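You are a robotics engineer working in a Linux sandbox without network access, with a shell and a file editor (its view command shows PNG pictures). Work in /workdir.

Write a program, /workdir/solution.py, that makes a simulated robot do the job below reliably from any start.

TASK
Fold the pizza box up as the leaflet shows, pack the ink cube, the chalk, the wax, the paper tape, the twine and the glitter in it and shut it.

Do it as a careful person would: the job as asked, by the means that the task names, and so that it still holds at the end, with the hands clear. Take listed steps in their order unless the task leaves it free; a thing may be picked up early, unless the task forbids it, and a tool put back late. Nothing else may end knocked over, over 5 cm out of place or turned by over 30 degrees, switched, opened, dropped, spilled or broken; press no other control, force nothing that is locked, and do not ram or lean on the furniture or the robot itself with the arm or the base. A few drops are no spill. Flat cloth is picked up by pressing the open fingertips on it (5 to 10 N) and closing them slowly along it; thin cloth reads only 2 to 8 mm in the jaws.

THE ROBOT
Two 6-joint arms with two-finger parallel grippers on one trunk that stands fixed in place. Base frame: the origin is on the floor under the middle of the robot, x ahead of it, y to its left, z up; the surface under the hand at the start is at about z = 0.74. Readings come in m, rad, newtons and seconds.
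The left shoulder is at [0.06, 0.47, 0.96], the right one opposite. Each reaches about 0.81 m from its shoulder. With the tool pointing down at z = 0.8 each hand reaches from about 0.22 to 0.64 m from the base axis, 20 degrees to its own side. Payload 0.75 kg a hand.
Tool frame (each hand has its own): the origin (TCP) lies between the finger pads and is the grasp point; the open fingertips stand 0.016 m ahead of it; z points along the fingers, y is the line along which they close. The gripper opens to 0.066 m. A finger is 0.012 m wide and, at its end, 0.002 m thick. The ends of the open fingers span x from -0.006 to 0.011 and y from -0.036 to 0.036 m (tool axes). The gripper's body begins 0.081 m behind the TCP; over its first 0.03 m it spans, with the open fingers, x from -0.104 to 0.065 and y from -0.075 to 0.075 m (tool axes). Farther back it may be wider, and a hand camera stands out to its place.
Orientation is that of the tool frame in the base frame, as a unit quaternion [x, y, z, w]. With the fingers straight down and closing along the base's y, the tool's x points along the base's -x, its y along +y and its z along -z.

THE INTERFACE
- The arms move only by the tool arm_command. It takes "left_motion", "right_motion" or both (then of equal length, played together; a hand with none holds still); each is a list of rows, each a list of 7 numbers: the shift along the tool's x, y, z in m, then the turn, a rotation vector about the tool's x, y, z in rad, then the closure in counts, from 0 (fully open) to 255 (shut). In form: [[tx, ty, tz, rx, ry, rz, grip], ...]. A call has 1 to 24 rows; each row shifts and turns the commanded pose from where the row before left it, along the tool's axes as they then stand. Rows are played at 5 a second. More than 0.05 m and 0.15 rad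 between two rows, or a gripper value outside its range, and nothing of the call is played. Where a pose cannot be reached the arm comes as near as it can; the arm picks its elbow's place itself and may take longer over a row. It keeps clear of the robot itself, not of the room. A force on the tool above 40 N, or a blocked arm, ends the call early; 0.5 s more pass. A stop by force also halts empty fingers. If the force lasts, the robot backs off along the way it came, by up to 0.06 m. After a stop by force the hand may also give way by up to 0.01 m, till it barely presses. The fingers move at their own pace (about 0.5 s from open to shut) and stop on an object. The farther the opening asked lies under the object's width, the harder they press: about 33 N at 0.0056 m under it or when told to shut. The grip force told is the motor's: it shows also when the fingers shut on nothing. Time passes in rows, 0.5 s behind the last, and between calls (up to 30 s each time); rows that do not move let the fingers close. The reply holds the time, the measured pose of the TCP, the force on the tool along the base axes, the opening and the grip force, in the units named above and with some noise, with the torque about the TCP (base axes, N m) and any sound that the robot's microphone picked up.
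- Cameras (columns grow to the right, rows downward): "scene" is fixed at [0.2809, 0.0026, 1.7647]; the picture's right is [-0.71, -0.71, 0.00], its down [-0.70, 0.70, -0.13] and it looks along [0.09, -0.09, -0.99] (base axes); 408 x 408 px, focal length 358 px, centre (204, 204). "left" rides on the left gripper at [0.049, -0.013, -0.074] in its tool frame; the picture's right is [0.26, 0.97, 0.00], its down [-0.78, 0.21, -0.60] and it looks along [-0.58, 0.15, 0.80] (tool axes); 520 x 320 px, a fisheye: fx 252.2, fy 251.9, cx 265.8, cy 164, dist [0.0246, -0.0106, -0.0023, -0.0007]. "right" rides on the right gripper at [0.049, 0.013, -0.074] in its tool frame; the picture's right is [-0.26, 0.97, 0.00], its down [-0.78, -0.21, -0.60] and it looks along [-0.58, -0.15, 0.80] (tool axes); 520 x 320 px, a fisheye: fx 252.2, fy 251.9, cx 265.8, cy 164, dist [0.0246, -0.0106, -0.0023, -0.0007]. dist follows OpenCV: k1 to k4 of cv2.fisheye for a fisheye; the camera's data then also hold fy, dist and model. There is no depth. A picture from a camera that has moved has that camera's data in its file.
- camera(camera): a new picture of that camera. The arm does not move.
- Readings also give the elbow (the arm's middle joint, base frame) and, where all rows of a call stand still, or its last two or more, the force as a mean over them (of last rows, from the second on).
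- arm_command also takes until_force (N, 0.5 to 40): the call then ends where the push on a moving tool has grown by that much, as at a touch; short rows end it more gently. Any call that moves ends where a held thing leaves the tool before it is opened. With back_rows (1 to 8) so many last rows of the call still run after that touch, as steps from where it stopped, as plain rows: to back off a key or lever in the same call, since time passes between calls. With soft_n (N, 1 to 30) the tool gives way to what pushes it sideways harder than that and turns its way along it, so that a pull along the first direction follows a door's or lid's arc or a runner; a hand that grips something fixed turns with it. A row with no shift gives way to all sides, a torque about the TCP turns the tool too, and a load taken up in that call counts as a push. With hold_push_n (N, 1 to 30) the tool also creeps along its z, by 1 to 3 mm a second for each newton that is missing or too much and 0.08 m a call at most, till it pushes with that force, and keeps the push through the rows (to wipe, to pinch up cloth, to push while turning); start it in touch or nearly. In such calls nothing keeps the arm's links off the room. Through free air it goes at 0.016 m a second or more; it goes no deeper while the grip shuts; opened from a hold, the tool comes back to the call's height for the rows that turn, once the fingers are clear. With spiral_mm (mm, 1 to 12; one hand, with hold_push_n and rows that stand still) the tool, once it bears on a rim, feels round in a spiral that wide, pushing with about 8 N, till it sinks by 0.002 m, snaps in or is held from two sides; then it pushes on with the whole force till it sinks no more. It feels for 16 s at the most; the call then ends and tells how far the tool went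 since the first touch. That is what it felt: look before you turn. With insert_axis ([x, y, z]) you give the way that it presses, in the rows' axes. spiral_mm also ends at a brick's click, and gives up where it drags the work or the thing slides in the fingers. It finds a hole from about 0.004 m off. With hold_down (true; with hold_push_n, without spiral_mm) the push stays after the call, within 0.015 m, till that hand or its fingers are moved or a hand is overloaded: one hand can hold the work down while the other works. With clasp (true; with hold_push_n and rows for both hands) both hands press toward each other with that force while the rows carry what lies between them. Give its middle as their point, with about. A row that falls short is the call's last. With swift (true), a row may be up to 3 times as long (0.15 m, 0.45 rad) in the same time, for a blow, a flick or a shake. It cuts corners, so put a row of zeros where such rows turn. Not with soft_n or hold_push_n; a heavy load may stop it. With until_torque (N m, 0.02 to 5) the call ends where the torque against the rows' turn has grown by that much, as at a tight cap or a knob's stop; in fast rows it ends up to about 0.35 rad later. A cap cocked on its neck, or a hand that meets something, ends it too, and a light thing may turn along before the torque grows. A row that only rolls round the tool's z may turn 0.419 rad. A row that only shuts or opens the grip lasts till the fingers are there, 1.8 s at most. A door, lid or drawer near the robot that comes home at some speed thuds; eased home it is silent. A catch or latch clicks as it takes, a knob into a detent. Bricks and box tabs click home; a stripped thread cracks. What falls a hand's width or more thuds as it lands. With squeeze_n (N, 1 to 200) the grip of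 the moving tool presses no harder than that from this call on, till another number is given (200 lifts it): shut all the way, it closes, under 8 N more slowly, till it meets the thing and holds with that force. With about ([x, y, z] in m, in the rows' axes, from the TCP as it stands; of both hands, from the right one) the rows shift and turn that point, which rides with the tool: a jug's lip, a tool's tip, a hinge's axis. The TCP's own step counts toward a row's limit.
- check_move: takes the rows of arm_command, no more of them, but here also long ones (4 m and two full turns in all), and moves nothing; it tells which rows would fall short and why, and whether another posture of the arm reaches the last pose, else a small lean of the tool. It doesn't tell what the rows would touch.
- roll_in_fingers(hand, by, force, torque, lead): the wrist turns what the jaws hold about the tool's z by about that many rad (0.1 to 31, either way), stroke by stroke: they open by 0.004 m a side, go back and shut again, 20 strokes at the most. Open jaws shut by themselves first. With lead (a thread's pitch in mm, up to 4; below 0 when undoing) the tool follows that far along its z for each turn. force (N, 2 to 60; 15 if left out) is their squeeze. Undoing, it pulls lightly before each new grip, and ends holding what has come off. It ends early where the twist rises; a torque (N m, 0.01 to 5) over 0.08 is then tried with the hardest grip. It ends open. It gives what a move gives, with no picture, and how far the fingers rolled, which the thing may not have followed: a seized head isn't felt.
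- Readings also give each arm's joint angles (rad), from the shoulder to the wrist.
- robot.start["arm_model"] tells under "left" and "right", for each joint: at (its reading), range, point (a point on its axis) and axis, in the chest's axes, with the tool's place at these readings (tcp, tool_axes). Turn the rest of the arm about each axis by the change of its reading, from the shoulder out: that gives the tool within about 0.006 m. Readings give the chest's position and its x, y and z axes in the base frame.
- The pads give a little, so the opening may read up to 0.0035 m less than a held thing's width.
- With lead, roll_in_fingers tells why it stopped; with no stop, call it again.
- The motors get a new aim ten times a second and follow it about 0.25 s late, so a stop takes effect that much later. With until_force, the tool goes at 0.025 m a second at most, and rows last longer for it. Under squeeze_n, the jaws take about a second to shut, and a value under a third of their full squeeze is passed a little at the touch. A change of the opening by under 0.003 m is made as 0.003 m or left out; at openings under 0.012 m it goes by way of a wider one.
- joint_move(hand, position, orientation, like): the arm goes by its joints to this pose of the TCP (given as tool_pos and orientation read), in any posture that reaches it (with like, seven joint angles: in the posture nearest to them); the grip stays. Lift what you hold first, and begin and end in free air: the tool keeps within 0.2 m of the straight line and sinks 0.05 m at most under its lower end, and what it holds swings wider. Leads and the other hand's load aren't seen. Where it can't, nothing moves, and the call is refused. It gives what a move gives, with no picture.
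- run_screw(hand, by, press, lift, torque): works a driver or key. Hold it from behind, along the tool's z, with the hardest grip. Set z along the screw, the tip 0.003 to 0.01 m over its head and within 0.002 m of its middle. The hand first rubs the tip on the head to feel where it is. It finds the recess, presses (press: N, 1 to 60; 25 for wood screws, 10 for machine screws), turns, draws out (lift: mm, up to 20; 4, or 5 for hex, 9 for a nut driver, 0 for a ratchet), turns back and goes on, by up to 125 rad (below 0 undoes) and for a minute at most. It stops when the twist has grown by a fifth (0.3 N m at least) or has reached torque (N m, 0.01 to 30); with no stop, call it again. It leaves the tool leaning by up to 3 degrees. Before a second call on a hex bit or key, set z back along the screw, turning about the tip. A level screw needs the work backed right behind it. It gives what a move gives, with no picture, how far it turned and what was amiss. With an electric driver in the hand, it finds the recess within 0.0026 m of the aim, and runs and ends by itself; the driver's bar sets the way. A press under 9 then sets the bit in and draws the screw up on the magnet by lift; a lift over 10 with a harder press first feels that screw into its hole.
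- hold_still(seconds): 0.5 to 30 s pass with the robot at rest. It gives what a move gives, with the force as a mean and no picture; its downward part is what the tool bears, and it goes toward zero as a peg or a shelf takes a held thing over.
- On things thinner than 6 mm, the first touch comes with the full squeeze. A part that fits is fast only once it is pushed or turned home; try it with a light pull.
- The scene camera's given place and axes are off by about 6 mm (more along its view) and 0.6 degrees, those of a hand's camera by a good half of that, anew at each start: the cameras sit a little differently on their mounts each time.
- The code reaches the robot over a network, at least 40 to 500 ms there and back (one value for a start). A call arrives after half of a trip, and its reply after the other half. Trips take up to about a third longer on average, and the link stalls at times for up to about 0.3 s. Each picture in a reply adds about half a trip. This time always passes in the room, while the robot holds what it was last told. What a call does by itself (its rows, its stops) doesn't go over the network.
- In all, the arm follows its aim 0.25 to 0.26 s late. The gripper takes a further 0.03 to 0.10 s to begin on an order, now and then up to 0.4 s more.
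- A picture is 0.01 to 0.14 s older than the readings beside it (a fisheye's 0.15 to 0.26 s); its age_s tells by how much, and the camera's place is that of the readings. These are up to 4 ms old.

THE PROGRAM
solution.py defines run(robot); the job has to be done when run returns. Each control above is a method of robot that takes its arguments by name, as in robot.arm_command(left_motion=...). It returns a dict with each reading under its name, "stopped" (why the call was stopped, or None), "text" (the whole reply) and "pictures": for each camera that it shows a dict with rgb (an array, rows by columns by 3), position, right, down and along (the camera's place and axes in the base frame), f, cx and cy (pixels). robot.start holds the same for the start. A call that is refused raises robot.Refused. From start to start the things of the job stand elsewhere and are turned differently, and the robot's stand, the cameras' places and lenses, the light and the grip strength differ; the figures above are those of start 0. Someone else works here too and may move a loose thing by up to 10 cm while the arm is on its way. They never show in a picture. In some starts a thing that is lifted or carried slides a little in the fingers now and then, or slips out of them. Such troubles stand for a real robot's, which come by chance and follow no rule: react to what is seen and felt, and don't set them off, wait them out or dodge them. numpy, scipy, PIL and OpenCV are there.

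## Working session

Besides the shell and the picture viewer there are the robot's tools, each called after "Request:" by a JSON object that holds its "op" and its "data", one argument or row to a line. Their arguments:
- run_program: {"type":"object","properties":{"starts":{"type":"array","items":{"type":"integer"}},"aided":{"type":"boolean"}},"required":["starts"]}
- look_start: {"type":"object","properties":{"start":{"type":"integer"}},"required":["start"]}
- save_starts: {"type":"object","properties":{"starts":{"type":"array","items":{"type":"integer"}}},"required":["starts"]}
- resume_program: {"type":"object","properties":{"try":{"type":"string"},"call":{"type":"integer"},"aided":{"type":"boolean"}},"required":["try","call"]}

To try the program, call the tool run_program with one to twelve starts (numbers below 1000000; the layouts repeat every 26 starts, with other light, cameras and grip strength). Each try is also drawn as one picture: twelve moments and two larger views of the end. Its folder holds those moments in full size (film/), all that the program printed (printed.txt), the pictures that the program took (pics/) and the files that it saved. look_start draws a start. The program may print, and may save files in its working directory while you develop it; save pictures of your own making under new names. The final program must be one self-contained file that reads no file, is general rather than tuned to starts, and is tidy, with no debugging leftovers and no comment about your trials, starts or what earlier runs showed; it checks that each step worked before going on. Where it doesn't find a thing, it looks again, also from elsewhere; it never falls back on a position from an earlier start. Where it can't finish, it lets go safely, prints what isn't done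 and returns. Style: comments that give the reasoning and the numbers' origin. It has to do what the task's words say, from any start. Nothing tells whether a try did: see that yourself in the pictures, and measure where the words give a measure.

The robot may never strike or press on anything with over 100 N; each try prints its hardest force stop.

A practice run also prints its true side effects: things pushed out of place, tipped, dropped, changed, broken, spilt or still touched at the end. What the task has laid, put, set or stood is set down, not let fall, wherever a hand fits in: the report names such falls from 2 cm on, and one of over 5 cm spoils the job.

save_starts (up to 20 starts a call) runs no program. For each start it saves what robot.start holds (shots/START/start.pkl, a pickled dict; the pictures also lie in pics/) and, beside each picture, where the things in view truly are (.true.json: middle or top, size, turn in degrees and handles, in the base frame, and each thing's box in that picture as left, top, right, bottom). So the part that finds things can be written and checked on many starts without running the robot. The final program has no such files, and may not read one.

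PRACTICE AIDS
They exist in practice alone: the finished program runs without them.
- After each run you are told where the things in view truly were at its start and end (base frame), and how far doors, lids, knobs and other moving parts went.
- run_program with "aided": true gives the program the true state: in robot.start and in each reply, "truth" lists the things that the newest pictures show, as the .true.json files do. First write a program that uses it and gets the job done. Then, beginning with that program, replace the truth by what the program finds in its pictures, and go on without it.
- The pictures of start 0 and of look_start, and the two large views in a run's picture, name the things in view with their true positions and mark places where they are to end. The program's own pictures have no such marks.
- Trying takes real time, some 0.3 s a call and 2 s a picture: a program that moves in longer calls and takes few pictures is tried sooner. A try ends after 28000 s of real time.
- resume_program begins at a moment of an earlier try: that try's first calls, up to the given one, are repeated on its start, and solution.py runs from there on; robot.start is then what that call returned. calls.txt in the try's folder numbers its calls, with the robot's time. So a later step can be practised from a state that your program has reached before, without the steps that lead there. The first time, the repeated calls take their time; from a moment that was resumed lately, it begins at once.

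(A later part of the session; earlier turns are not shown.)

```bash
cd /workdir; cat src/80_fold.py
```

```text
# ---------------------------------------------------------------- folding

KEPT = 0.57                              # the share of its greatest bend that a crease keeps, as measured
FRONT = carried_by("front")
# The states in which the front wall and the lid come to rest. Others would look much the same from above.
RAISED = states({"front": range(0, 61, 4), "top": range(0, 31, 6), "inner": [2]})
UNROLLED = states({"front": range(46, 59, 4), "top": range(20, 61, 8), "inner": range(0, 71, 10)})
OPENED = states({"back": range(0, 70, 2)})
ROLLED = [dict.fromkeys(FRONT, 89)]
UNSHUT = states({"back": range(35, 66, 5), "lid": range(0, 67, 6), "flap": [66]})
SHUT = states({"back": (84, 89), "lid": range(80, 97, 4), "flap": [88]})


class Folder(Planner):
    """The steps of the leaflet. Each crease is bent well past its place, kept there for two seconds and eased back."""

    def __init__(self, robot):
        super().__init__(robot)
        self.more = dict.fromkeys(CREASES, 0.0)          # degrees to bend further where a crease has kept too little
        self.rolled = False                              # whether a go at the roll has been begun

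    def catch_edge(self, stroke):
        """Press a fingertip against the cut edge of a flap that lies flat. Gives the flap's angle that the height of
        the fingertip suggests while that is on the table."""
        arm, box = stroke.arm, self.box
        beside = stroke.on_edge(box, 0, off=0.004)
        down = line(arm.goal, raised(beside, 0.008), 0.02) + line(raised(beside, 0.008), beside, 0.003)
        across = [beside] * 2 + [stroke.on_edge(box, 0, off=0.002)] + [stroke.on_edge(box, 0, f) for f in (0, 3, 6, 8)]
        across += [stroke.on_edge(box, 2, f) for f in np.linspace(10, stroke.grip(0), 3)]
        # The fingertip bears on the table with 4 N till it has the edge, so that it cannot ride over the card.
        across = [aim._replace(push=aim.push - 4 * UP) for aim in across]
        self.push(arm, down + across[:5])
        level, _ = stroke.lifted(box, arm.now)
        self.push(arm, across[5:])
        return np.clip(level, -5, 5)

    def lift_edge(self, stroke):
        """Lift a flat flap by its cut edge and lay it down again. Each aim starts from where the finger truly is: one
        that ran ahead would make the soft arm ease its push on the edge. Tells how far the flap followed the finger,
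        and whether it then got away: the edge can slip off the pad, and the flap can flip up."""
        arm, box, lift = stroke.arm, self.box, 0.0
        level = self.catch_edge(stroke)
        angle, run_on = stroke.lifted(box, arm.now)
        lost = run_on > 0.02                             # more than the belief's error: the finger rode over the card
        for _ in range(24):
            if lost or angle - level >= stroke.LIFT:
                break
            arm.set_out(stroke.on_edge(box, angle - 6, off=-run_on))
            self.push(arm, [stroke.on_edge(box, angle + 3, stroke.grip(angle - level), -run_on, lift)] * 2)
            rise, further = stroke.lifted(box, arm.now)
            lost = abs(further - run_on) > 0.006 or rise > angle + 12
            if not lost:
                angle, run_on, lift = rise, further, np.clip(lift + 0.7 * (angle + 3 - rise), 0, 18)
        if lost:
            self.push(arm, [Aim(arm.now.p + UP * 0.005, arm.goal.R, OPEN)])
        else:
            back = zip(np.linspace(angle, 10, 4), np.linspace(1, 0.3, 4) * stroke.grip(angle))
            self.push(arm, [stroke.on_edge(box, a, f, -run_on) for a, f in back] + [stroke.on_edge(box, 10, off=0.004)])
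        self.hands.move(arm, raised(stroke.on_edge(box, 0, off=0.004), 0.04 + 0.01 * lost), rest=1)
        self.estimate.loosen(0.006, 4)
        return angle - level, lost

    def stand_up(self, stroke):
        """Push a flap that stands off the table past the 26 degrees at which its crease resists most."""
        arm, box, stood = stroke.arm, self.box, stroke.STOOD
        start = box.angles[stroke.name]
        ramp = [stroke.behind(box, start, stroke.force(start) * share) for share in (0, 1 / 3, 2 / 3)]
        self.push(arm, line(arm.goal, stroke.behind(box, start, off=0.005), 0.006) + ramp[:2])
        if start > stood:
            return
        met, harder, lifts = stroke.reach(box, arm.now), stroke.behind(box, stood, 1.1 * stroke.force(0)), [0, 3, 6, 9]
        self.push(arm, ramp[2:] + [stroke.behind(box, a, stroke.force(a)) for a in np.r_[start:45:3, max(45, start):stood + 1:5]])
        while start < 20 and met - stroke.reach(box, arm.now) < 0.25 * stroke.length * MM:
            if not lifts:
                raise Failed("it does not give")
            self.push(arm, [harder._replace(push=harder.push + lifts.pop(0) * UP)] * 2)
        if arm.goal.p[2] - arm.now.p[2] > 0.005:         # friction holds the finger down, where it would jam at the crease
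            self.push(arm, [stroke.behind(box, stood, 3)] * 3)

    def bend_flap(self, stroke):
        """Push a flap over, and ease it back."""
        arm, box, end = stroke.arm, self.box, stroke.end
        self.stand_up(stroke)
        angles = np.arange(max(box.angles[stroke.name], stroke.STOOD + 5), end - 15, 5)
        self.push(arm, [stroke.behind(box, a, stroke.force(a)) for a in angles])
        asked, got = angles[-1], stroke.bent(box, arm.now)
        for _ in range(4):
            if got < end - 3:
                more = np.linspace(asked, asked + min(20, end - got), 4)[1:]
                self.push(arm, [stroke.behind(box, a, 7) for a in more])
                asked, got = more[-1], stroke.bent(box, arm.now)
        self.hands.wait(2)
        rest = KEPT * got - 8
        back = [stroke.behind(box, a, f) for a, f in zip(np.linspace(got, rest, 8), np.linspace(4, 0, 8))]
        clear = stroke.behind(box, rest, off=0.004)
        self.push(arm, back + [clear] + line(clear, raised(clear, 0.038)))
        self.hands.move(arm, arm.goal._replace(width=OPEN), rest=2)
        self.estimate.loosen(0.006, 3)

    def fold_flap(self, name, arms, stations, wanted):
        """Bend a side, a wing or the lid's flap so that it comes to rest at about the wanted angle."""
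        stroke = self.get_ready(FlapStroke.options(arms, name, wanted / KEPT + self.more[name], stations)).stroke
        if self.box.angles[name] < 13:                   # from above, smaller angles look much like none
            lifted, lost = self.lift_edge(stroke)
            self.estimate.expect({name: 0.6 * max(0, lifted - 11)}, 2)     # the first 11 degrees are elastic
            self.look(stroke.arm, states({name: range(0, 46, 3)}) if lost else ())
            if lifted < 17 and self.box.angles[name] < 13:
                raise Failed("its edge slipped off the finger")
        self.bend_flap(stroke)
        self.estimate.expect(dict.fromkeys(carried_by(name)[1:], -6), 6)   # a side's ears rub on the card under them
        self.measure(states({name: range(0, 130, 4)}), stroke.arm)
        short = wanted - self.box.angles[name]
        self.more[name] += np.clip(short, 0, 5) / KEPT if short < 20 else 0     # with more the finger had slipped

    def fold_ear(self, name, arm):
        hands = self.hands
        stroke = self.get_ready(EarStroke.options([arm], name, 86 / KEPT + self.more[name])).stroke
        box = self.box
        start = box.angles[name]
        hands.follow({arm: line(arm.goal, stroke.aim(box, start, 0.04), 0.015) + [stroke.aim(box, start)]}, rest=4, squeeze_n=10)
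        if arm.opening < 0.0005:
            raise Failed("the fingers missed it")
        hands.follow({arm: [stroke.aim(box, a) for a in np.linspace(start, stroke.end, 24)]})
        hands.wait(2)
        back, last = [stroke.aim(box, a) for a in np.linspace(stroke.end, 95, 9)], stroke.last(box)
        hands.follow({arm: back + line(back[-1], last, 0.003) + [last._replace(width=0.03)]}, rest=2)
        hands.move(arm, raised(arm.goal, 0.04), raised(arm.goal._replace(width=OPEN), 0.05), rest=1, squeeze_n=200)
        self.estimate.expect({stroke.side: 83}, 4)
        self.estimate.loosen(0.003, 2)
        self.measure(states({name: range(-10, 130, 5)}), arm)
        self.more[name] = 8 * (40 < self.box.angles[name] < 80)

    def raise_front(self):
        stroke = self.get_ready(FrontStroke.options(self.arms, "front", 88, (0, -15, 15))).stroke
        hands, arm, angles = self.hands, stroke.arm, self.box.angles
        if angles["front"] + angles["top"] < 20:
            lifted, lost = self.lift_edge(stroke)
            if lifted < 17 and not lost:                 # the edge gets away when the wall top's crease gives
                raise Failed("its edge does not come up")
            self.estimate.expect({"front": 1, "top": 15}, 4)
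            self.look(arm)
        box = self.box
        against = partial(stroke.against, box)

        def push_over(path):
            ramp = [against(*path[0, :3], path[0, 3] * share) for share in (0, 0.3, 0.6)]
            self.push(arm, line(arm.goal, against(*path[0, :3], off=0.006), 0.006) + ramp + sum(stages(against, path, 7), []))

        push_over(stroke.BREAK)
        pins = [stroke.pinning(box, *node) for node in np.linspace((40, 0), (6, 10), 10)]
        hands.rub(self.braced(arm, line(arm.goal, pins[0], 0.004) + pins[1:]))
        hands.rub(self.braced(arm, pins[-1:]), rest=10)
        hands.rub(self.braced(arm, pins[:4:-2] + line(pins[5], against(2, 28, 12, off=0.006), 0.004)))
        push_over(stroke.RAISE)
        hands.wait(2)
        rest = 42, 32, 20
        self.push(arm, [against(*node) for node in np.linspace(stroke.RAISE[-1], (*rest, 0), 10)] + [against(*rest, off=0.006)])
        hands.move(arm, raised(arm.goal._replace(width=OPEN), 0.05), rest=1)
        self.estimate.loosen(0.006, 3)
        self.measure(RAISED, arm)

    def straighten(self, arm):
        """Pinch a side upright. One that leans outward lifts its ears into the way of the inner wall."""
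        name, hands = "side" + arm.mark, self.hands
        box = self.box.bent({name: 92})
        options = [(price, [raised(aim._replace(width=OPEN), 0.05), aim]) for price, aim in side_grips(box, arm)]
        _, aims = roomiest(arm, options, self.obstacles(box, [name]))
        if aims:
            self.park(hands.other(arm))
            self.arrive(arm, aims[0])
            grip, = box.carry(aims[1:], self.box)
            hands.move(arm, grip._replace(width=0.04), step=0.015)
            hands.follow({arm: [grip._replace(width=0.0)]}, rest=12, squeeze_n=15)
            hands.follow({arm: [grip]}, rest=2, squeeze_n=200)
            hands.move(arm, raised(grip._replace(width=OPEN), 0.06), rest=1)
            self.estimate.expect({name: 83}, 4)
            self.estimate.loosen(0.005, 3)

    def roll_front(self):
        """Roll the wall's top and the inner wall over, and press the tabs home."""
        strokes = RollStroke.options(self.arms)
        if self.rolled:                                      # the plain stroke needs less room, so it stays as a last resort
            strokes = LimpRollStroke.options(self.arms) + RollStroke.options(self.arms, 1.5)
            for arm in self.arms:
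                self.straighten(arm)
        hands, plan = self.hands, self.get_ready(strokes)
        stroke, arm, box = plan.stroke, plan.stroke.arm, self.box
        (start, *legs), hands.heard, self.rolled = stroke.legs(box, 8), "", True
        hands.move(arm, *start, step=0.015)
        for aims in legs:
            hands.rub(self.braced(arm, aims))
        self.rock(stroke, box)
        self.estimate.expect(dict(zip(FRONT, stroke.SHUT)), 1)
        self.let_go()
        self.latch(hands.other(arm), plan.box.carry(plan.helps[1], box))
        hands.move(arm, raised(arm.goal, 0.04), raised(arm.goal._replace(width=OPEN), 0.06), rest=1)
        if self.clicked():                                   # the doubled wall traps the front ears, and they the sides
            self.estimate.expect(dict.fromkeys(["side+", "side-", "front ear+", "front ear-"], 89), 2)
        self.estimate.loosen(0.005, 3)
        self.measure(ROLLED + UNROLLED, arm)

    def rock(self, stroke, box):
        """Pinch the inner wall against the front wall, till the tabs have passed over the floor to their slots."""
        hands, arm, (first, last) = self.hands, stroke.arm, stroke.ROCK
        hands.rub({self.holder: [staying(-20 * UP)]})        # the pinch may lever the box up against the holding hand
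        for _ in range(4):
            wide = stroke.pinch(box, *first)._replace(width=first[2] + 0.002)
            hands.rub({arm: line(arm.goal, wide, 0.004)}, squeeze_n=200)
            if arm.now.p[2] - wide.p[2] > 0.012:
                raise Failed("the inner wall has caught on the ears")
            hands.rub({arm: [stroke.pinch(box, *first)._replace(width=0.0)]}, rest=2)
            for lean, depth, _ in np.linspace(first, last, 6)[1:]:
                hands.rub({arm: [stroke.pinch(box, lean, depth, arm.opening)._replace(width=0.0)]}, rest=1)
            hands.wait(1)
            if arm.opening < stroke.PASSED[0]:
                raise Failed("the fingers missed the wall")
            if arm.opening < stroke.PASSED[1]:
                hands.rub({arm: [stroke.pinch(box, *last)._replace(width=0.0)]}, rest=2, squeeze_n=9)
                return
        raise Failed("its tabs do not get to their slots")

    def clicked(self):
        return "click" in self.hands.heard

    def bear_down(self, arm, way, force, least):
        """Raise a hand's push (N) step by step, till the tabs have clicked and it reads so much. The robot would stop
        at a reading of 40 N; the reading includes the joints' friction. Gives the push that was last asked for."""
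        try:
            while not (self.clicked() and arm.force[2] >= least) and np.linalg.norm(arm.force) < 35 and force < 55:
                force += np.clip((36 - arm.force[2]) / 3, 1.5, 5)
                self.hands.rub({arm: [staying(force * way)]}, rest=2)
        except Failed:
            return 14
        return force

    def latch(self, arm, aims):
        """Press the ridge of the wall that the other hand pinches, which drives the tabs into their slots."""
        hands, pincher, way = self.hands, self.hands.other(arm), unit(aims[1].push)
        self.travel(arm, aims[0])
        self.press(arm, aims[1]._replace(push=14 * way))
        force = self.bear_down(arm, way, 14, 0)
        # Without the friction of the pinch the same push seats the tabs fully.
        hands.rub({pincher: [pincher.goal._replace(width=0.02)]}, rest=2, squeeze_n=200)
        self.bear_down(arm, way, force - 4, 26)
        hands.follow({arm: [arm.goal] + through([arm.goal, raised(arm.goal, 0.012), raised(backed(arm.goal, 0.04), 0.025)], 0.01)})

    def raise_back(self):
        hands, stroke = self.hands, self.get_ready(BackStroke.options(self.arms, 95)).stroke
        arm, box = stroke.arm, self.box
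        start = box.angles["back"]
        hands.follow({arm: line(arm.goal, stroke.aim(box, start, 0.03), 0.015) + [stroke.aim(box, start)]}, rest=4, squeeze_n=10)
        if arm.opening < 0.0005:
            raise Failed("the fingers missed the wing")
        hands.follow({arm: [stroke.aim(box, a) for a in np.linspace(start, stroke.end, 32)]})
        hands.wait(2)
        hands.follow({arm: [stroke.aim(box, a) for a in np.linspace(stroke.end, 50, 12)] + [stroke.aim(box, 50, 0.03)]}, rest=2)
        hands.move(arm, backed(arm.goal, 0.04), backed(arm.goal._replace(width=OPEN), 0.06), rest=1, squeeze_n=200)
        self.estimate.expect({"lid": 0}, 3)
        self.estimate.unsettle(["wing" + arm.mark, "back ear+", "back ear-"], 3)
        self.estimate.loosen(0.005, 3)
        self.measure(OPENED, arm)

    def lid_strokes(self):
        return LidStroke.options(self.arms, "back", 90, (0, -20, 20))

    def lower_lid(self, stroke, hold):
        """Stand the back wall up and bend the lid down till its flap is about to pass over the front wall."""
        hands, arm, other, box = self.hands, stroke.arm, self.hands.other(stroke.arm), self.box
        self.park(arm)
        self.travel(other, hold[0])
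        self.look(other)
        self.press(other, box.carry(hold, self.box)[1])
        self.arrive(arm, stroke.outline(self.box)[0])
        box = self.box
        start = box.angles["back"], box.angles["lid"]
        hands.move(arm, stroke.aim(box, *start, off=0.015), step=0.015)
        hands.move(arm, stroke.aim(box, *start), step=0.005)
        nodes = np.r_[np.linspace(start, (90, start[1]), 9)[1:], np.linspace((90, start[1]), (90, 45), 17)[1:]]
        hands.follow({arm: [stroke.aim(box, *node, 2) for node in nodes]})
        lifted = raised(other.goal, 0.004)
        hands.follow({other: [other.goal, lifted] + line(lifted, backed(other.goal, 0.08))})
        hands.follow({arm: [stroke.aim(box, 90, a, 2) for a in np.linspace(45, stroke.LOWERED, 9)[1:]]}, rest=1)
        self.estimate.expect({"back": 89, "lid": stroke.LOWERED}, 3)
        self.estimate.loosen(0.006, 2)
        self.look(arm)

    def tuck_lid(self):
        hands, plan = self.hands, self.arrange(self.lid_strokes())
        stroke, arm, other = plan.stroke, plan.stroke.arm, hands.other(plan.stroke.arm)
        self.tried[stroke.manner] += 1
        self.lower_lid(stroke, plan.box.carry(plan.helps[0], self.box))
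        box, ahead = self.box, self.box.axes[:, 0]
        hands.move(arm, stroke.jig(box, *stroke.TUCK[0]), step=0.004)
        above, clear, stop = plan.box.carry(plan.helps[1], box)
        self.travel(other, above)
        hands.follow({other: line(above, clear, 0.015) + line(clear, stop, 0.003)})
        for aims in stages(partial(stroke.jig, box), stroke.TUCK, 4):
            hands.rub({arm: aims, other: [stop._replace(push=-max(0, aim.push @ ahead) * ahead) for aim in aims]})
        # A flap that has missed the way in stands on the front wall and keeps the lid from following.
        if arm.now.p[2] - arm.goal.p[2] < 0.005:
            hands.rub({arm: [stroke.on_lid(box, *stroke.CLOSE[0])]}, rest=2)
            for aims in stages(partial(stroke.on_lid, box), stroke.CLOSE, 4):
                hands.rub({arm: aims})
            hands.wait(2)
        hands.move(other, clear, raised(clear, 0.08))
        self.park(other)
        self.leave_lid(arm)

    def press_lid(self):
        """Press a lid home whose flap is in."""
        box, best = self.box, (NO_ROOM, None)
        for arm in self.arms:
            spots = [(abs(y) / 300, "lid", 205, y) for y in (0, -30, 30)]
            total, aims = roomiest(arm, holds(box.bent({"back": 89, "lid": 92}), arm, spots, 10), self.clutter(), best[0])
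            best = (total, arm, aims) if aims else best
        if best[1] is None:
            raise NoRoom("no hand reaches the lid")
        _, arm, (_, down) = best
        self.park(self.hands.other(arm))
        self.arrive(arm, raised(down._replace(width=OPEN), 0.07))
        down, = box.carry([down], self.box)
        self.hands.move(arm, raised(down, 0.03), rest=2)
        self.hands.move(arm, raised(down, 0.008), step=0.004)
        self.press(arm, down)
        self.hands.wait(2)
        self.leave_lid(arm)

    def leave_lid(self, arm):
        """A lid that has not stayed follows the finger up, so the hand rises till it is over the open lid's edge."""
        here = arm.goal
        self.hands.follow({arm: line(here, raised(here, 0.02), 0.004) + line(raised(here, 0.02), raised(here._replace(width=OPEN), 0.14))}, rest=2)
        self.estimate.loosen(0.005, 3)
        self.measure(SHUT + UNSHUT, arm)

    def flap_in(self):
        """Nothing else would keep the lid so far down."""
        return self.box.angles["back"] + self.box.angles["lid"] > 164

    def shut_lid(self):
        self.let_go()
        if not self.flap_in():
            self.tuck_lid()
        if self.flap_in() and not self.is_shut():
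            self.press_lid()

    def is_shut(self):
        """Level is 180 degrees; pressed home, the lid sinks some 3 more."""
        return self.box.angles["back"] + self.box.angles["lid"] > 177
```

```bash
cd /workdir; cat src/85_pack.py src/90_run.py; cat src/42_top.py
```

```text
# ---------------------------------------------------------------- packing

# Six places on the floor (mm) that leave a finger's room between the things and to the walls.
SLOTS = list(product((-22, 34), (-50, 0, 50)))
Errand = namedtuple("Errand", "arm grasp via place slot")


def grasps(seen):
    """Ways (price, aim) to take a thing by its sides. The tool leans only about the line of the jaws, so that the pads
    lie flat on it. The tips go 6 mm below its middle, which keeps them 3 mm over what it stands on, and the jaws leave
    it 4 mm a side."""
    shape, options = seen.shape, []
    if shape.width:
        jaws = [(seen.yaw + a, shape.width if a % 180 else shape.length) for a in range(0, 360, 180 if on_edge(shape) else 90)]
    else:
        jaws = [(a, shape.length) for a in range(0, 360, 30)]
    for (yaw, size), lean in product(jaws, (0, -15, 15, -30, 30)):
        R = about(toward(yaw), lean) @ attitude(0, 0, yaw - 90)
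        tip = seen.foot + UP * shape.height / 2 * MM - R[:, 2] * (6 * MM - TIP_HALF * abs(R[2, 0])) / R[2, 2]
        options.append((abs(lean) / 150 + (size - min(size for _, size in jaws)) / 40, Aim(tip, R, (size + 8) * MM)))
    return options


class Packer(Folder):

    SURE = 0.72                          # in a hand's picture true sightings score 0.8 (in glare 0.65), false ones 0.6
    CARRY = 0.06                         # a thing's underside over the table: the walls' 41 mm, the 15 that it can slide, and 4

    def __init__(self, robot):
        super().__init__(robot)
        self.spent = {thing: [] for thing in THINGS}     # the tool's axes in the grasps that have been begun

    def make_room(self):
        """Midway between the arms, where they can shut the box, they can also fill it. It is best slid while empty."""
        self.let_go()
        with suppress(NoRoom):
            self.arrange(self.lid_strokes(), centred=True)

    def on_ground(self, point):
        """The point on the table, a board or the box's floor that lies under this one."""
        on_board = any(cv2.pointPolygonTest(np.float32(corners[:, :2]), tuple(point[:2]), False) > 0 for corners in self.boards)
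        in_box = depth_in("floor", self.box.local(point)) > 0
        return np.array([*point[:2], TABLE_Z + (CARD if in_box else BOARD[2] if on_board else 0)])

    def sight(self, view, colours, thing, near, radius, any_shape=False):
        """Look for a thing around a point in a hand's picture, and tell whether it is there. Right at the point less
        evidence will do. The shape of a thing that has turned over has to fit clearly better, and one on edge more so."""
        taken = [seen.foot for other, seen in self.things.items() if other != thing and seen.score > 0]
        shapes, found = [thing] + tumbled(thing) if any_shape else [self.things[thing].shape], []
        for shape in shapes:
            there, around = (find_thing(view, colours, shape, self.on_ground(near), reach, taken) for reach in (0.015, radius))
            if self.on_ground(around.foot)[2] != around.foot[2]:
                around = find_thing(view, colours, shape, self.on_ground(around.foot), 0.03, taken)
            found += [there._replace(score=there.score + 0.15), around]
        seen = max(found, key=lambda sighting: sighting.score - 0.06 * ((sighting.shape != thing) + on_edge(sighting.shape)))
        if seen.score > self.SURE:
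            self.note(thing, seen)
        return seen.score > self.SURE

    def glance(self, arm):
        picture, colours = self.shoot(arm.name)
        return self.estimate.view(arm.name, picture), colours

    def seek(self, thing):
        """Find a thing from near by: where it was, in the box and beside it, on the boards, and all over the table.
        What a wall hides from one hand the other may see."""
        places = ([self.things[thing].foot] + [self.box.at(0, y, 0) for y in (0, 140, -140)] + [corners.mean(0) for corners in self.boards]
                  + [np.array([x, y, TABLE_Z]) for x in (0.28, 0.48) for y in (0.2, -0.2, 0.38, -0.38)])
        for place in places:
            nearest = self.nearest_arm(place)
            for arm in [nearest, self.hands.other(nearest)][:1 + (abs(place[1]) < 0.15)]:
                with suppress(Failed):
                    self.turn_to(arm, self.on_ground(place), 0.12)
                    if self.sight(*self.glance(arm), thing, place, 0.16, any_shape=True):
                        return
        raise Failed("it is not to be found")

    def free_slots(self, thing):
        taken = [self.box.local(seen.foot)[:2] for other, seen in self.things.items() if other != thing]
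        return [slot for slot in SLOTS if all(np.linalg.norm(place - slot) > 40 for place in taken)]

    def carried(self, grasp, via, place, foot):
        """The corners of the way on which a thing, taken where its underside is at `foot`, gets over its place."""
        start = raised(grasp, TABLE_Z + self.CARRY - foot[2])
        end = raised(place, self.CARRY - CARD)
        return [start] + [Aim(np.r_[point[:2], end.p[2]], end.R, end.width) for point in via] + [end]

    def errands(self, thing, arm, grasp):
        """Ways (price, errand) to bring a thing from this grasp to a free place. Each arm fills its own side first,
        and the one that is nearer to the box leaves the near places to the other. A thing on edge is set down aslant,
        so that it tips onto its face; that moves it by a centimetre."""
        box, seen = self.box, self.things[thing]
        shape, beside = seen.shape, box.at(-10, np.copysign(135, box.local(seen.foot)[1]), 0)
        held = grasp.p - seen.foot - UP * shape.height / 2 * MM
        turns_tried, tilts = wrap(box.yaw - seen.yaw, 90) + np.arange(-135, 136, 15), (-45, 45) if on_edge(shape) else (0,)
        for slot, degrees, tilt, via in product(self.free_slots(thing), turns_tried, tilts, ([], [beside])):
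            R = about(UP, degrees) @ about(grasp.R[:, 1], tilt)
            middle = box.at(*slot, 3 + (shape.height + shape.width * bool(tilt)) * R[2, 2] / 2) - R[:, 2] * [0.016, 0.016, 0]
            askew = abs(wrap(seen.yaw + degrees - box.yaw, 90)) if thing.width else 0
            selfish = (slot[0] < 0) * np.clip(10 * arm.side * box.origin[1], 0, 0.3)
            yield ((50 - slot[1] * arm.side) / 100 + selfish + abs(degrees) / 600 + askew / 100 + 0.1 * len(via),
                   Errand(arm, grasp, via, Aim(middle + R @ held, R @ grasp.R, grasp.width), slot))

    def plan_errand(self, thing):
        """The cost of the roomiest way to bring a thing into the box, and that errand; or None."""
        foot, best = self.things[thing].foot, (2 * NO_ROOM, None)
        walls = [name for name in NAMES if name not in carried_by("back")]
        around = self.clutter(thing) + [Obstacle(self.box.standing(walls), 0.006, -0.001),
                                        Obstacle(self.box.standing(carried_by("back")), 0.025, 0.004)]

        def cost(errand, limit):
            way = through(self.carried(errand.grasp, errand.via, errand.place, foot), 0.04)
            return crowding(errand.arm, [errand.grasp] + way + [errand.place], around, limit)

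        # After a grasp has failed, one that is turned from it by over 20 degrees escapes the same glare and the same snag.
        options = [(price + 0.4 * sum(np.trace(R.T @ aim.R) > 2.88 for R in self.spent[thing]), aim)
                   for price, aim in grasps(self.things[thing])]
        for arm in self.arms:
            for price, grasp in cheapest(options, lambda aim, limit: crowding(arm, [raised(aim, 0.06), aim], around, limit), 10):
                for more, errand in cheapest(self.errands(thing, arm, grasp), cost, 1, min(NO_ROOM, best[0] - price)):
                    best = (price + more, errand)
        return best

    def make_way(self, thing):
        """Slide the box to where a thing can be brought into it. What is most often in the way is the open lid."""
        box, foot = self.box, self.things[thing].foot
        lid = corners_of(box.standing(carried_by("back")))

        def cost(move):
            with self.estimate.supposing(move):
                return self.plan_errand(thing)[0]

        slide = self.best_slide(lambda moves: -4 * np.linalg.norm(slid(lid, box, moves)[..., :2] - foot[:2], axis=-1).min(1).clip(0, 0.2),
                                cost, 2 * NO_ROOM)
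        if slide is None:
            raise NoRoom("no hand can bring it into the box")
        self.slide(slide)

    def hover(self, thing):
        """Bring a hand over a thing, till a last look finds it where the grasp was planned. Gives the errand."""
        spent = self.spent[thing]
        if spent:                                        # after a mishap the view from above is too coarse to go by
            with suppress(Failed):
                self.seek(thing)
        for _ in range(5):
            planned, (_, errand) = self.things[thing], self.plan_errand(thing)
            if errand is None:
                with suppress(Failed):                   # it may not be quite where it is believed
                    self.seek(thing)
                if self.plan_errand(thing)[1] is None:
                    self.make_way(thing)
                continue
            spent.append(errand.grasp.R)
            self.park(self.hands.other(errand.arm))
            self.travel(errand.arm, backed(errand.grasp, 0.06)._replace(width=OPEN))
            if not self.sight(*self.glance(errand.arm), thing, planned.foot, 0.12, any_shape=len(spent) > 1):
                self.seek(thing)
                continue
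            spent.pop()
            seen = self.things[thing]
            turned = wrap(seen.yaw - planned.yaw, 90 if seen.shape.width == seen.shape.length else 180)
            if np.linalg.norm(seen.foot - planned.foot) < 0.012 and abs(turned) < 12:
                R = about(UP, turned)
                return errand._replace(grasp=errand.grasp._replace(p=seen.foot + R @ (errand.grasp.p - planned.foot), R=R @ errand.grasp.R))
        raise Failed("it is never where it was just seen")

    def pick(self, thing, errand):
        hands, arm, grasp = self.hands, errand.arm, errand.grasp
        self.spent[thing].append(grasp.R)
        others = self.obstacles(self.box, but=thing)
        _, (wide,) = roomiest(arm, [(-more * 10, [grasp._replace(width=grasp.width + more)]) for more in (0.02, 0.01, 0)], others, np.inf)
        hands.move(arm, backed(wide, 0.026), step=0.012, rest=1)
        seen = self.things[thing]
        last = find_thing(*self.glance(arm), seen.shape, seen.foot, 0.015)
        if last.score < 0.4 or np.linalg.norm(last.foot - seen.foot) > 0.008:
            raise Failed("it is no longer there")
        hands.move(arm, wide, step=0.005, rest=1)
        if arm.now.p[2] - wide.p[2] > 0.008:
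            raise Failed("a finger has landed on it")
        hands.follow({arm: [grasp._replace(width=0.0)]}, rest=5, squeeze_n=12)       # N; the things weigh a few grams
        if abs(arm.opening + 0.009 - grasp.width) > 0.007:
            raise Failed("the fingers did not get it")

    def set_down(self, arm, place):
        """Lower what the hand holds till it stands, whether or not it has slid in the fingers, and let go."""
        touch = raised(place._replace(width=0.0), -0.002)
        self.hands.follow({arm: line(arm.goal, raised(touch, 0.012), 0.012) + line(raised(touch, 0.012), touch, 0.003)}, rest=1)
        self.hands.follow({arm: [touch._replace(width=arm.opening + 0.008)]}, rest=2)
        self.hands.move(arm, backed(arm.goal, 0.02), raised(backed(arm.goal, 0.02), 0.03), step=0.008, squeeze_n=200)
        self.hands.move(arm, raised(arm.goal._replace(width=OPEN), 0.01), rest=2)

    def pack(self, thing):
        self.let_go()
        errand = self.hover(thing)
        hands, arm, box, seen = self.hands, errand.arm, self.box, self.things[thing]
        self.pick(thing, errand)
        way = [aim._replace(width=0.0) for aim in self.carried(errand.grasp, errand.via, errand.place, seen.foot)]
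        held = errand.grasp.p - seen.foot
        try:
            hands.follow({arm: line(arm.goal, way[0], 0.01) + through(way, 0.02)}, rest=1)
            self.estimate.drift(arm)
            self.estimate.loosen(0.002, 1)
            if not self.look(arm):
                raise Failed("the box is not to be made out")
            self.set_down(arm, box.carry([errand.place], self.box)[0])
        except (Failed, hands.robot.Refused):
            if arm.opening > 0.01:
                self.set_down(arm, arm.now._replace(p=self.on_ground(arm.now.p) + UP * held[2]))
            raise
        finally:
            self.stowed.pop(thing, None)
            self.loose[thing] = seen._replace(foot=self.on_ground(arm.now.p), score=0)
        self.estimate.loosen(0.002, 1)
        self.look(arm)
        if not self.sight(*self.glance(arm), thing, self.box.at(*errand.slot, 3), 0.05):
            self.seek(thing)

    def take_stock(self):
        """Before the lid hides them, see that each thing is still where it belongs; one that is not is packed again."""
        arm = self.nearest_arm(self.box.origin)
        self.turn_to(arm, self.box.origin, 0.12)
        self.look(arm)
        view, colours = self.glance(arm)
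        for thing in THINGS:
            if not self.sight(view, colours, thing, self.things[thing].foot, 0.02):
                self.seek(thing)
        for thing in THINGS:
            if not self.packed(thing):
                self.pack(thing)
                raise Failed(f"the {thing.name} had to be put in its place again")


# ---------------------------------------------------------------- the job

# What is to be done, how, the test of whether it is, and the creases to look for again after a mishap.
Step = namedtuple("Step", "what act done sought")


class Job(Packer):

    TRIES = 6

    def bent_to(self, least):
        return lambda: all(self.box.angles[name] >= degrees for name, degrees in least.items())

    def flap_step(self, what, name, arms, stations, wanted, least):
        return Step(f"fold the {what} up", partial(self.fold_flap, name, arms, stations, wanted),
                    self.bent_to({name: least}), states({name: range(0, 130, 3)}))

    def ear_step(self, ear, arm):
        name, side = ear + arm.mark, "side" + arm.mark
        return Step(f"fold the {arm.name} {ear} in", partial(self.fold_ear, name, arm),
                    self.bent_to({name: 75, side: 72}), states({name: range(-12, 110, 8), side: range(60, 91, 6)}))

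    def steps(self, arms):
        """The leaflet's steps, with the packing before the last; of each pair that of the first arm comes first."""
        anywhere, rolled = (0, -25, 25, -50, 50), self.bent_to({"front": 80, "top": 70, "inner": 70})
        return (
            [self.flap_step(arm.name + " side", "side" + arm.mark, [arm], anywhere, 84, 75) for arm in arms]
            + [self.ear_step(ear, arm) for arm in arms for ear in ("front ear", "back ear")]
            + [Step("raise the front wall", self.raise_front, self.bent_to({"front": 30}), RAISED),
               Step("roll the front wall over and lock it", self.roll_front, lambda: self.clicked() and rolled(), ROLLED + UNROLLED)]
            # A wing that leans outward would land on the side wall. The flap is to press against the front wall.
            + [self.flap_step(arm.name + " wing", "wing" + arm.mark, [arm], (184, 164, 204), 95, 88) for arm in arms]
            + [self.flap_step("lid's flap", "flap", self.arms, anywhere, 64, 55),
               Step("raise the back wall", self.raise_back, self.bent_to({"back": 30}), OPENED),
               Step("make room for the lid", self.make_room, None, OPENED)]
            + [Step(f"pack the {thing.name}", partial(self.pack, thing), partial(self.packed, thing), OPENED) for thing in THINGS]
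            + [Step("see that all is in the box", self.take_stock, None, OPENED),
               Step("shut the lid", self.shut_lid, self.is_shut, SHUT + UNSHUT)])

    def get_bearings(self):
        for arm in self.arms:
            self.hands.jump(arm, self.home(arm))
        self.survey()
        self.calibrate()
        self.survey()

    def carry_out(self, step):
        """Do a step till it is seen to be done; after each mishap, with the hands withdrawn, look at everything anew."""
        for count in range(self.TRIES):
            try:
                if count and step.sought:
                    self.measure(step.sought)
                elif count:
                    self.withdraw()
                    self.survey()
                if not (step.done and step.done()):
                    step.act()
                if not step.done or step.done():
                    return True
                print(f"{step.what}: not as it should be yet")
            except (Failed, self.hands.robot.Refused) as why:
                print(f"{step.what}: {why}")
        return False

    def do(self):
        """Gives the steps that are not done."""
        if not self.carry_out(Step("find the box and the things", self.get_bearings, None, None)):
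            return self.steps(self.arms)
        # The side that is folded second has the first in the way of the holding hand, so the easier one comes first.
        steps = self.steps(sorted(self.arms, key=lambda arm: self.plan(self.box, FlapStroke.options([arm], "side" + arm.mark, 147, (0,))).total))
        while steps and self.carry_out(steps[0]):
            steps.pop(0)
        return steps


def run(robot):
    job = Job(robot)
    left = job.do()
    job.withdraw()
    with suppress(Failed, robot.Refused):
        job.park_both()
    print("Not done: " + "; ".join(step.what for step in left) if left else "The box is folded, packed and shut.")


# ---------------------------------------------------------------- the table from above

BOARD = np.array([0.24, 0.085, 0.008])   # the two boards that the things lie on, as measured in pictures


class Chart:
    """A picture redrawn as the map of a level plane: columns along x, rows along y, one every `step` metres."""

    def __init__(self, view, z=TABLE_Z, low=(0.12, -0.62), high=(0.92, 0.62), step=0.003):
        self.view, self.z, self.low, self.step = view, z, np.array(low), step
        x, y = (np.arange(a, b, step) for a, b in zip(low, high))
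        self.points = np.stack(np.broadcast_arrays(x, y[:, None], z), -1)
        self.uv = view.project(self.points)

    def of(self, image):
        return sample(image, self.uv)

    def cells(self, points):
        """Where points at any height show on the map."""
        eye = self.view.position
        on_plane = eye + (points - eye) * (eye[2] - self.z) / (eye[2] - points[..., 2:])
        return (on_plane[..., :2] - self.low) / self.step

    def mask(self, outlines):
        mask = np.zeros(self.uv.shape[:2], np.uint8)
        for outline in outlines:
            cv2.fillPoly(mask, [np.int32(np.round(self.cells(outline) * 8))], 1, shift=3)
        return mask

    def match(self, evidence, outlines, pivot, turns_tried):
        """The move (x, y, degrees about the pivot) that best lays a shape on evidence between 1 (for it) and -1
        (against it), with nothing for it in a margin around; the score of that move, and that of none."""
        best, still = (-np.inf, None), 0.0
        for degrees in turns_tried:
            mask = self.mask([(outline - pivot) @ about(UP, degrees).T + pivot for outline in outlines])
            wider = cv2.dilate(mask, disc(4))
            x, y, width, height = cv2.boundingRect(wider)
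            kernel = np.float32(2.0 * mask - wider)[y:y + height, x:x + width] / wider.sum()
            scores = cv2.filter2D(evidence, -1, kernel, borderType=cv2.BORDER_CONSTANT)
            here = np.array([x + width // 2, y + height // 2])
            _, score, _, there = cv2.minMaxLoc(scores)
            best = max(best, (score, [*(there - here) * self.step, degrees]), key=lambda pair: pair[0])
            still = scores[here[1], here[0]] if degrees == 0 else still
        return np.array(best[1]), best[0], still


def box_outlines(box):
    return [box.on(name, RINGS[name]) for name in NAMES]


def find_box(view, colours, box, turns_tried):
    """The move that lays the box best on what is pink in the scene picture, its score, that of no move, and how much
    pink it then accounts for. Only the last compares between shapes: a shut box fits an open one's lid, too."""
    chart = Chart(view)
    evidence = chart.of(np.clip((colours.pink - 0.17) / 0.1, -1, 1) * colours.free)
    move, score, still = chart.match(evidence, box_outlines(box), box.origin, turns_tried)
    return move, score, still, evidence[chart.mask(box_outlines(box.slid(move))) > 0].sum()


def rectangle(length, width):
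    return np.array([(-1, -1, 0), (1, -1, 0), (1, 1, 0), (-1, 1, 0)]) * [length / 2, width / 2, 0]


def find_boards(view, colours):
    """The corners of the two boards' tops. Wood is warmer than the table, and not pink."""
    chart, middle = Chart(view, TABLE_Z + BOARD[2]), np.array([0.45, 0, TABLE_Z + BOARD[2]])
    wood = np.where(colours.pink > 0.17, -1, np.clip((colours.warm - 0.13) / 0.06, -1, 1)) * colours.free
    evidence, boards = chart.of(np.float32(wood)), []
    evidence[chart.points[..., 0] > 0.72] = -1
    for _ in range(2):
        move, score, _ = chart.match(evidence, [middle + rectangle(*BOARD[:2])], middle, np.arange(-90, 90, 2))
        if score > 0.45:
            boards.append(middle + [*move[:2], 0] + rectangle(*BOARD[:2]) @ about(UP, move[2]).T)
            evidence[chart.mask(boards) > 0] = -1
    return boards


def find_leaflet(view, colours, known):
    """The ends of the leaflet's foot. It is as white as the table, but full of thin dark lines, most of them level."""
    chart = Chart(view)
    lines = cv2.morphologyEx(colours.light, cv2.MORPH_BLACKHAT, disc(2)) / colours.light
    unknown = (cv2.dilate(chart.mask(known), disc(3)) == 0) & (chart.points[..., 0] > 0.5)
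    ink = unknown & (chart.of(lines * colours.free) > 0.06)
    parts = cv2.connectedComponents(cv2.dilate(np.uint8(ink), disc(6)))[1]
    sheet = unknown & (parts == np.bincount(parts[ink], minlength=1).argmax())
    strokes, drawings = chart.points[sheet & ink], chart.points[sheet & (chart.of(colours.pink * colours.free) > 0.25)]
    if len(strokes) < 500 or len(drawings) < 100:
        return None

    def sharpness(degrees):
        """Counted along the right direction, the level lines stand out as narrow peaks."""
        counts = np.convolve(np.bincount(np.int32(strokes @ toward(degrees) / 0.003)), [1, 2, 1])
        return ((counts[2:] - counts[:-2]) ** 2).sum()

    skew = max(range(-30, 31), key=sharpness)
    back, along = toward(skew), toward(skew + 90)
    foot = np.percentile(drawings @ back, 0.3) - 0.022       # the lowest drawing shows this far beyond the foot
    # The sheet leans back by about half its height, and is some 2 cm wider on each side than what is drawn on it.
    normal, rays = back - 0.5 * UP, strokes - view.position
    strokes = view.position + rays * ((foot - 0.5 * TABLE_Z - view.position @ normal) / (rays @ normal))[:, None]
    return [foot * back + end * along + TABLE_Z * UP for end in np.percentile(strokes @ along, [0, 100]) + [-0.025, 0.025]]


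# Length, width (0 for a round thing) and height in mm; the colour of the top as log(red / green) and
# log(blue / green); and that of its middle and of its side where they tell it from shade or wood. All as measured in
# pictures, like the mm of the ink cube's base, which is white. A round thing that stands on edge rolls.
Thing = namedtuple("Thing", "name length width height tint middle side rolls base", defaults=[None, None, False, 0])
WHITE, WOOD, PINK = (-0.03, 0.04), (0.08, -0.15), (0.31, 0.07)
THINGS = [Thing("ink cube", 32, 32, 19, (-0.23, 0.49), WHITE, base=6), Thing("chalk", 36, 24, 18, (0.03, -0.62), WHITE),
          Thing("wax", 36, 24, 18, (0.9, 0.07), WHITE), Thing("paper tape", 35, 0, 18, (-0.55, -0.33)),
          Thing("twine", 34, 0, 19, WOOD, WOOD, (0.32, -0.36)), Thing("glitter", 34, 0, 19, (0.19, -0.68), WHITE)]
Sighting = namedtuple("Sighting", "score foot yaw shape")      # foot: the middle of the underside; shape: see tumbled


def tumbled(thing):
    """The other shapes that a thing can show after a fall: upside down, where it has no label, and on edge."""
    across = thing.width or thing.length
    edges = [Thing(thing.name, length, thing.height - thing.base, height, thing.side or thing.tint, rolls=not thing.width)
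             for length, height in {(thing.length, across), (across, thing.length)}]
    return edges + [thing._replace(middle=None)] * (thing.middle == WHITE)


def on_edge(shape):
    return shape.height > shape.width > 0


def top_rim(shape):
    """Points around a shape's top and the outward normals there, from the top's middle and with the length along x."""
    half = shape.length / 2 * MM
    if not shape.width:
        normals = np.array([toward(a) for a in range(0, 360, 15)])
        return normals * half, normals
    normals = np.repeat([toward(a) for a in range(0, 360, 90)], 6, 0)
    points = normals + np.cross(UP, normals) * np.tile(np.linspace(-0.8, 0.8, 6), 4)[:, None]
    points[:, 2] = np.sqrt(np.maximum(0, 1 - points[:, 0] ** 2)) - 1
    return points * [half, shape.width / 2 * MM, half * shape.rolls], normals


def rim_of(seen):
    return top_rim(seen.shape)[0] @ about(UP, seen.yaw).T


def find_thing(view, colours, thing, near, radius, taken=()):
    """The best sighting of a thing that stands as high as `near`, within `radius` of it and not where others do. It
    scores by the share of the rim that has the thing's colour inside and an edge on it."""
    tint = np.log(colours.rgb[..., ::2] / colours.rgb[..., 1:2])
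    pixel = np.linalg.norm(near - view.position) / view.picture["f"]
    # Shade deepens a colour; blur thins it with the label's white or the board's wood, the more so from afar.
    weakest = np.interp(pixel, [1 * MM, 2.5 * MM], [0.6, 0.35])
    shades = [np.multiply(thing.tint, s) + np.multiply(WOOD, (1 - s) * w)
              for s in np.geomspace(weakest, 1.5, 10) for w in ((0, 0.7) if s < 1 else (0,))]
    off = np.min([np.abs(tint - shade).max(-1) / (0.03 + 0.1 * np.linalg.norm(shade)) for shade in shades], 0)
    alike = np.float32(np.clip(2 - off, 0, 1) * (np.abs(tint - PINK).max(-1) > 0.08))
    logs, top = np.float32(np.log(colours.rgb)), thing.height * MM * UP

    def shows(colour, points):
        return np.clip(2 - np.abs(sample(tint, view.project(points)) - colour).max(-1) / 0.1, 0, 1)

    def edge_at(rims, gaps):
        inner, outer = (sample(logs, view.project(rims + way * gaps)) for way in (-1, 1))
        return np.abs(outer - inner).max(-1) * (outer[..., 0] > 0)

    def scores(feet, yaw, gap):
        points, normals = (part @ about(UP, yaw).T for part in top_rim(thing))
        rims = feet[:, None] + points
        facing = ((view.position - rims) * normals).sum(-1) / np.linalg.norm(view.position - near)
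        # Glare can bleach all of a top but its rounded edge.
        inside = np.maximum(*(sample(alike, view.project(rims + top - normals * max(mm * MM, pixel))) for mm in (0.9, 2.5)))
        edge = np.maximum(edge_at(rims + top, gap * normals), edge_at(rims, gap * normals) * (facing > 0))
        score = (inside * edge ** 2 / (edge ** 2 + 0.05 ** 2)).mean(1)
        if thing.middle and pixel < 1.5 * MM:
            score *= 0.5 + 0.5 * shows(thing.middle, feet[:, None] + top + 0.2 * points[::4]).mean(1)
        if thing.side and pixel < 1.5 * MM:
            weights = np.clip(facing / 0.1 - 1, 0, 1)
            score *= 0.5 + 0.5 * ((weights * shows(thing.side, rims + top / 2)).sum(1) + 0.8) / (weights.sum(1) + 1)
        for other in taken:
            score *= np.linalg.norm((feet - other)[:, :2], axis=1) > 0.02
        return score

    def best(feet, yaws, gap):
        table = np.array([scores(feet, yaw, max(gap, pixel)) for yaw in yaws])
        i, j = np.unravel_index(table.argmax(), table.shape)
        return Sighting(table[i, j], feet[j], yaws[i], thing)

    chart = Chart(view, near[2] + top[2], near[:2] - radius, near[:2] + radius)
    yaws = np.arange(0, 180, 15) if thing.width else [0]
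    patch = cv2.blur(chart.of(alike), (11, 11)) - 0.7 * cv2.blur(chart.of(alike), (21, 21))
    likely = np.argsort(-patch, axis=None)[:6000 // len(yaws)]
    found = best(chart.points.reshape(-1, 3)[likely] - top, yaws, 2 * MM)
    for step in (1.5, 0.5):
        around = np.array([(x, y, 0) for x, y in product(range(-2, 3), repeat=2)]) * step * MM
        found = best(found.foot + around, found.yaw + 3 * step * np.arange(-2, 3) if thing.width else [0], 1.2 * MM)
    return found
```

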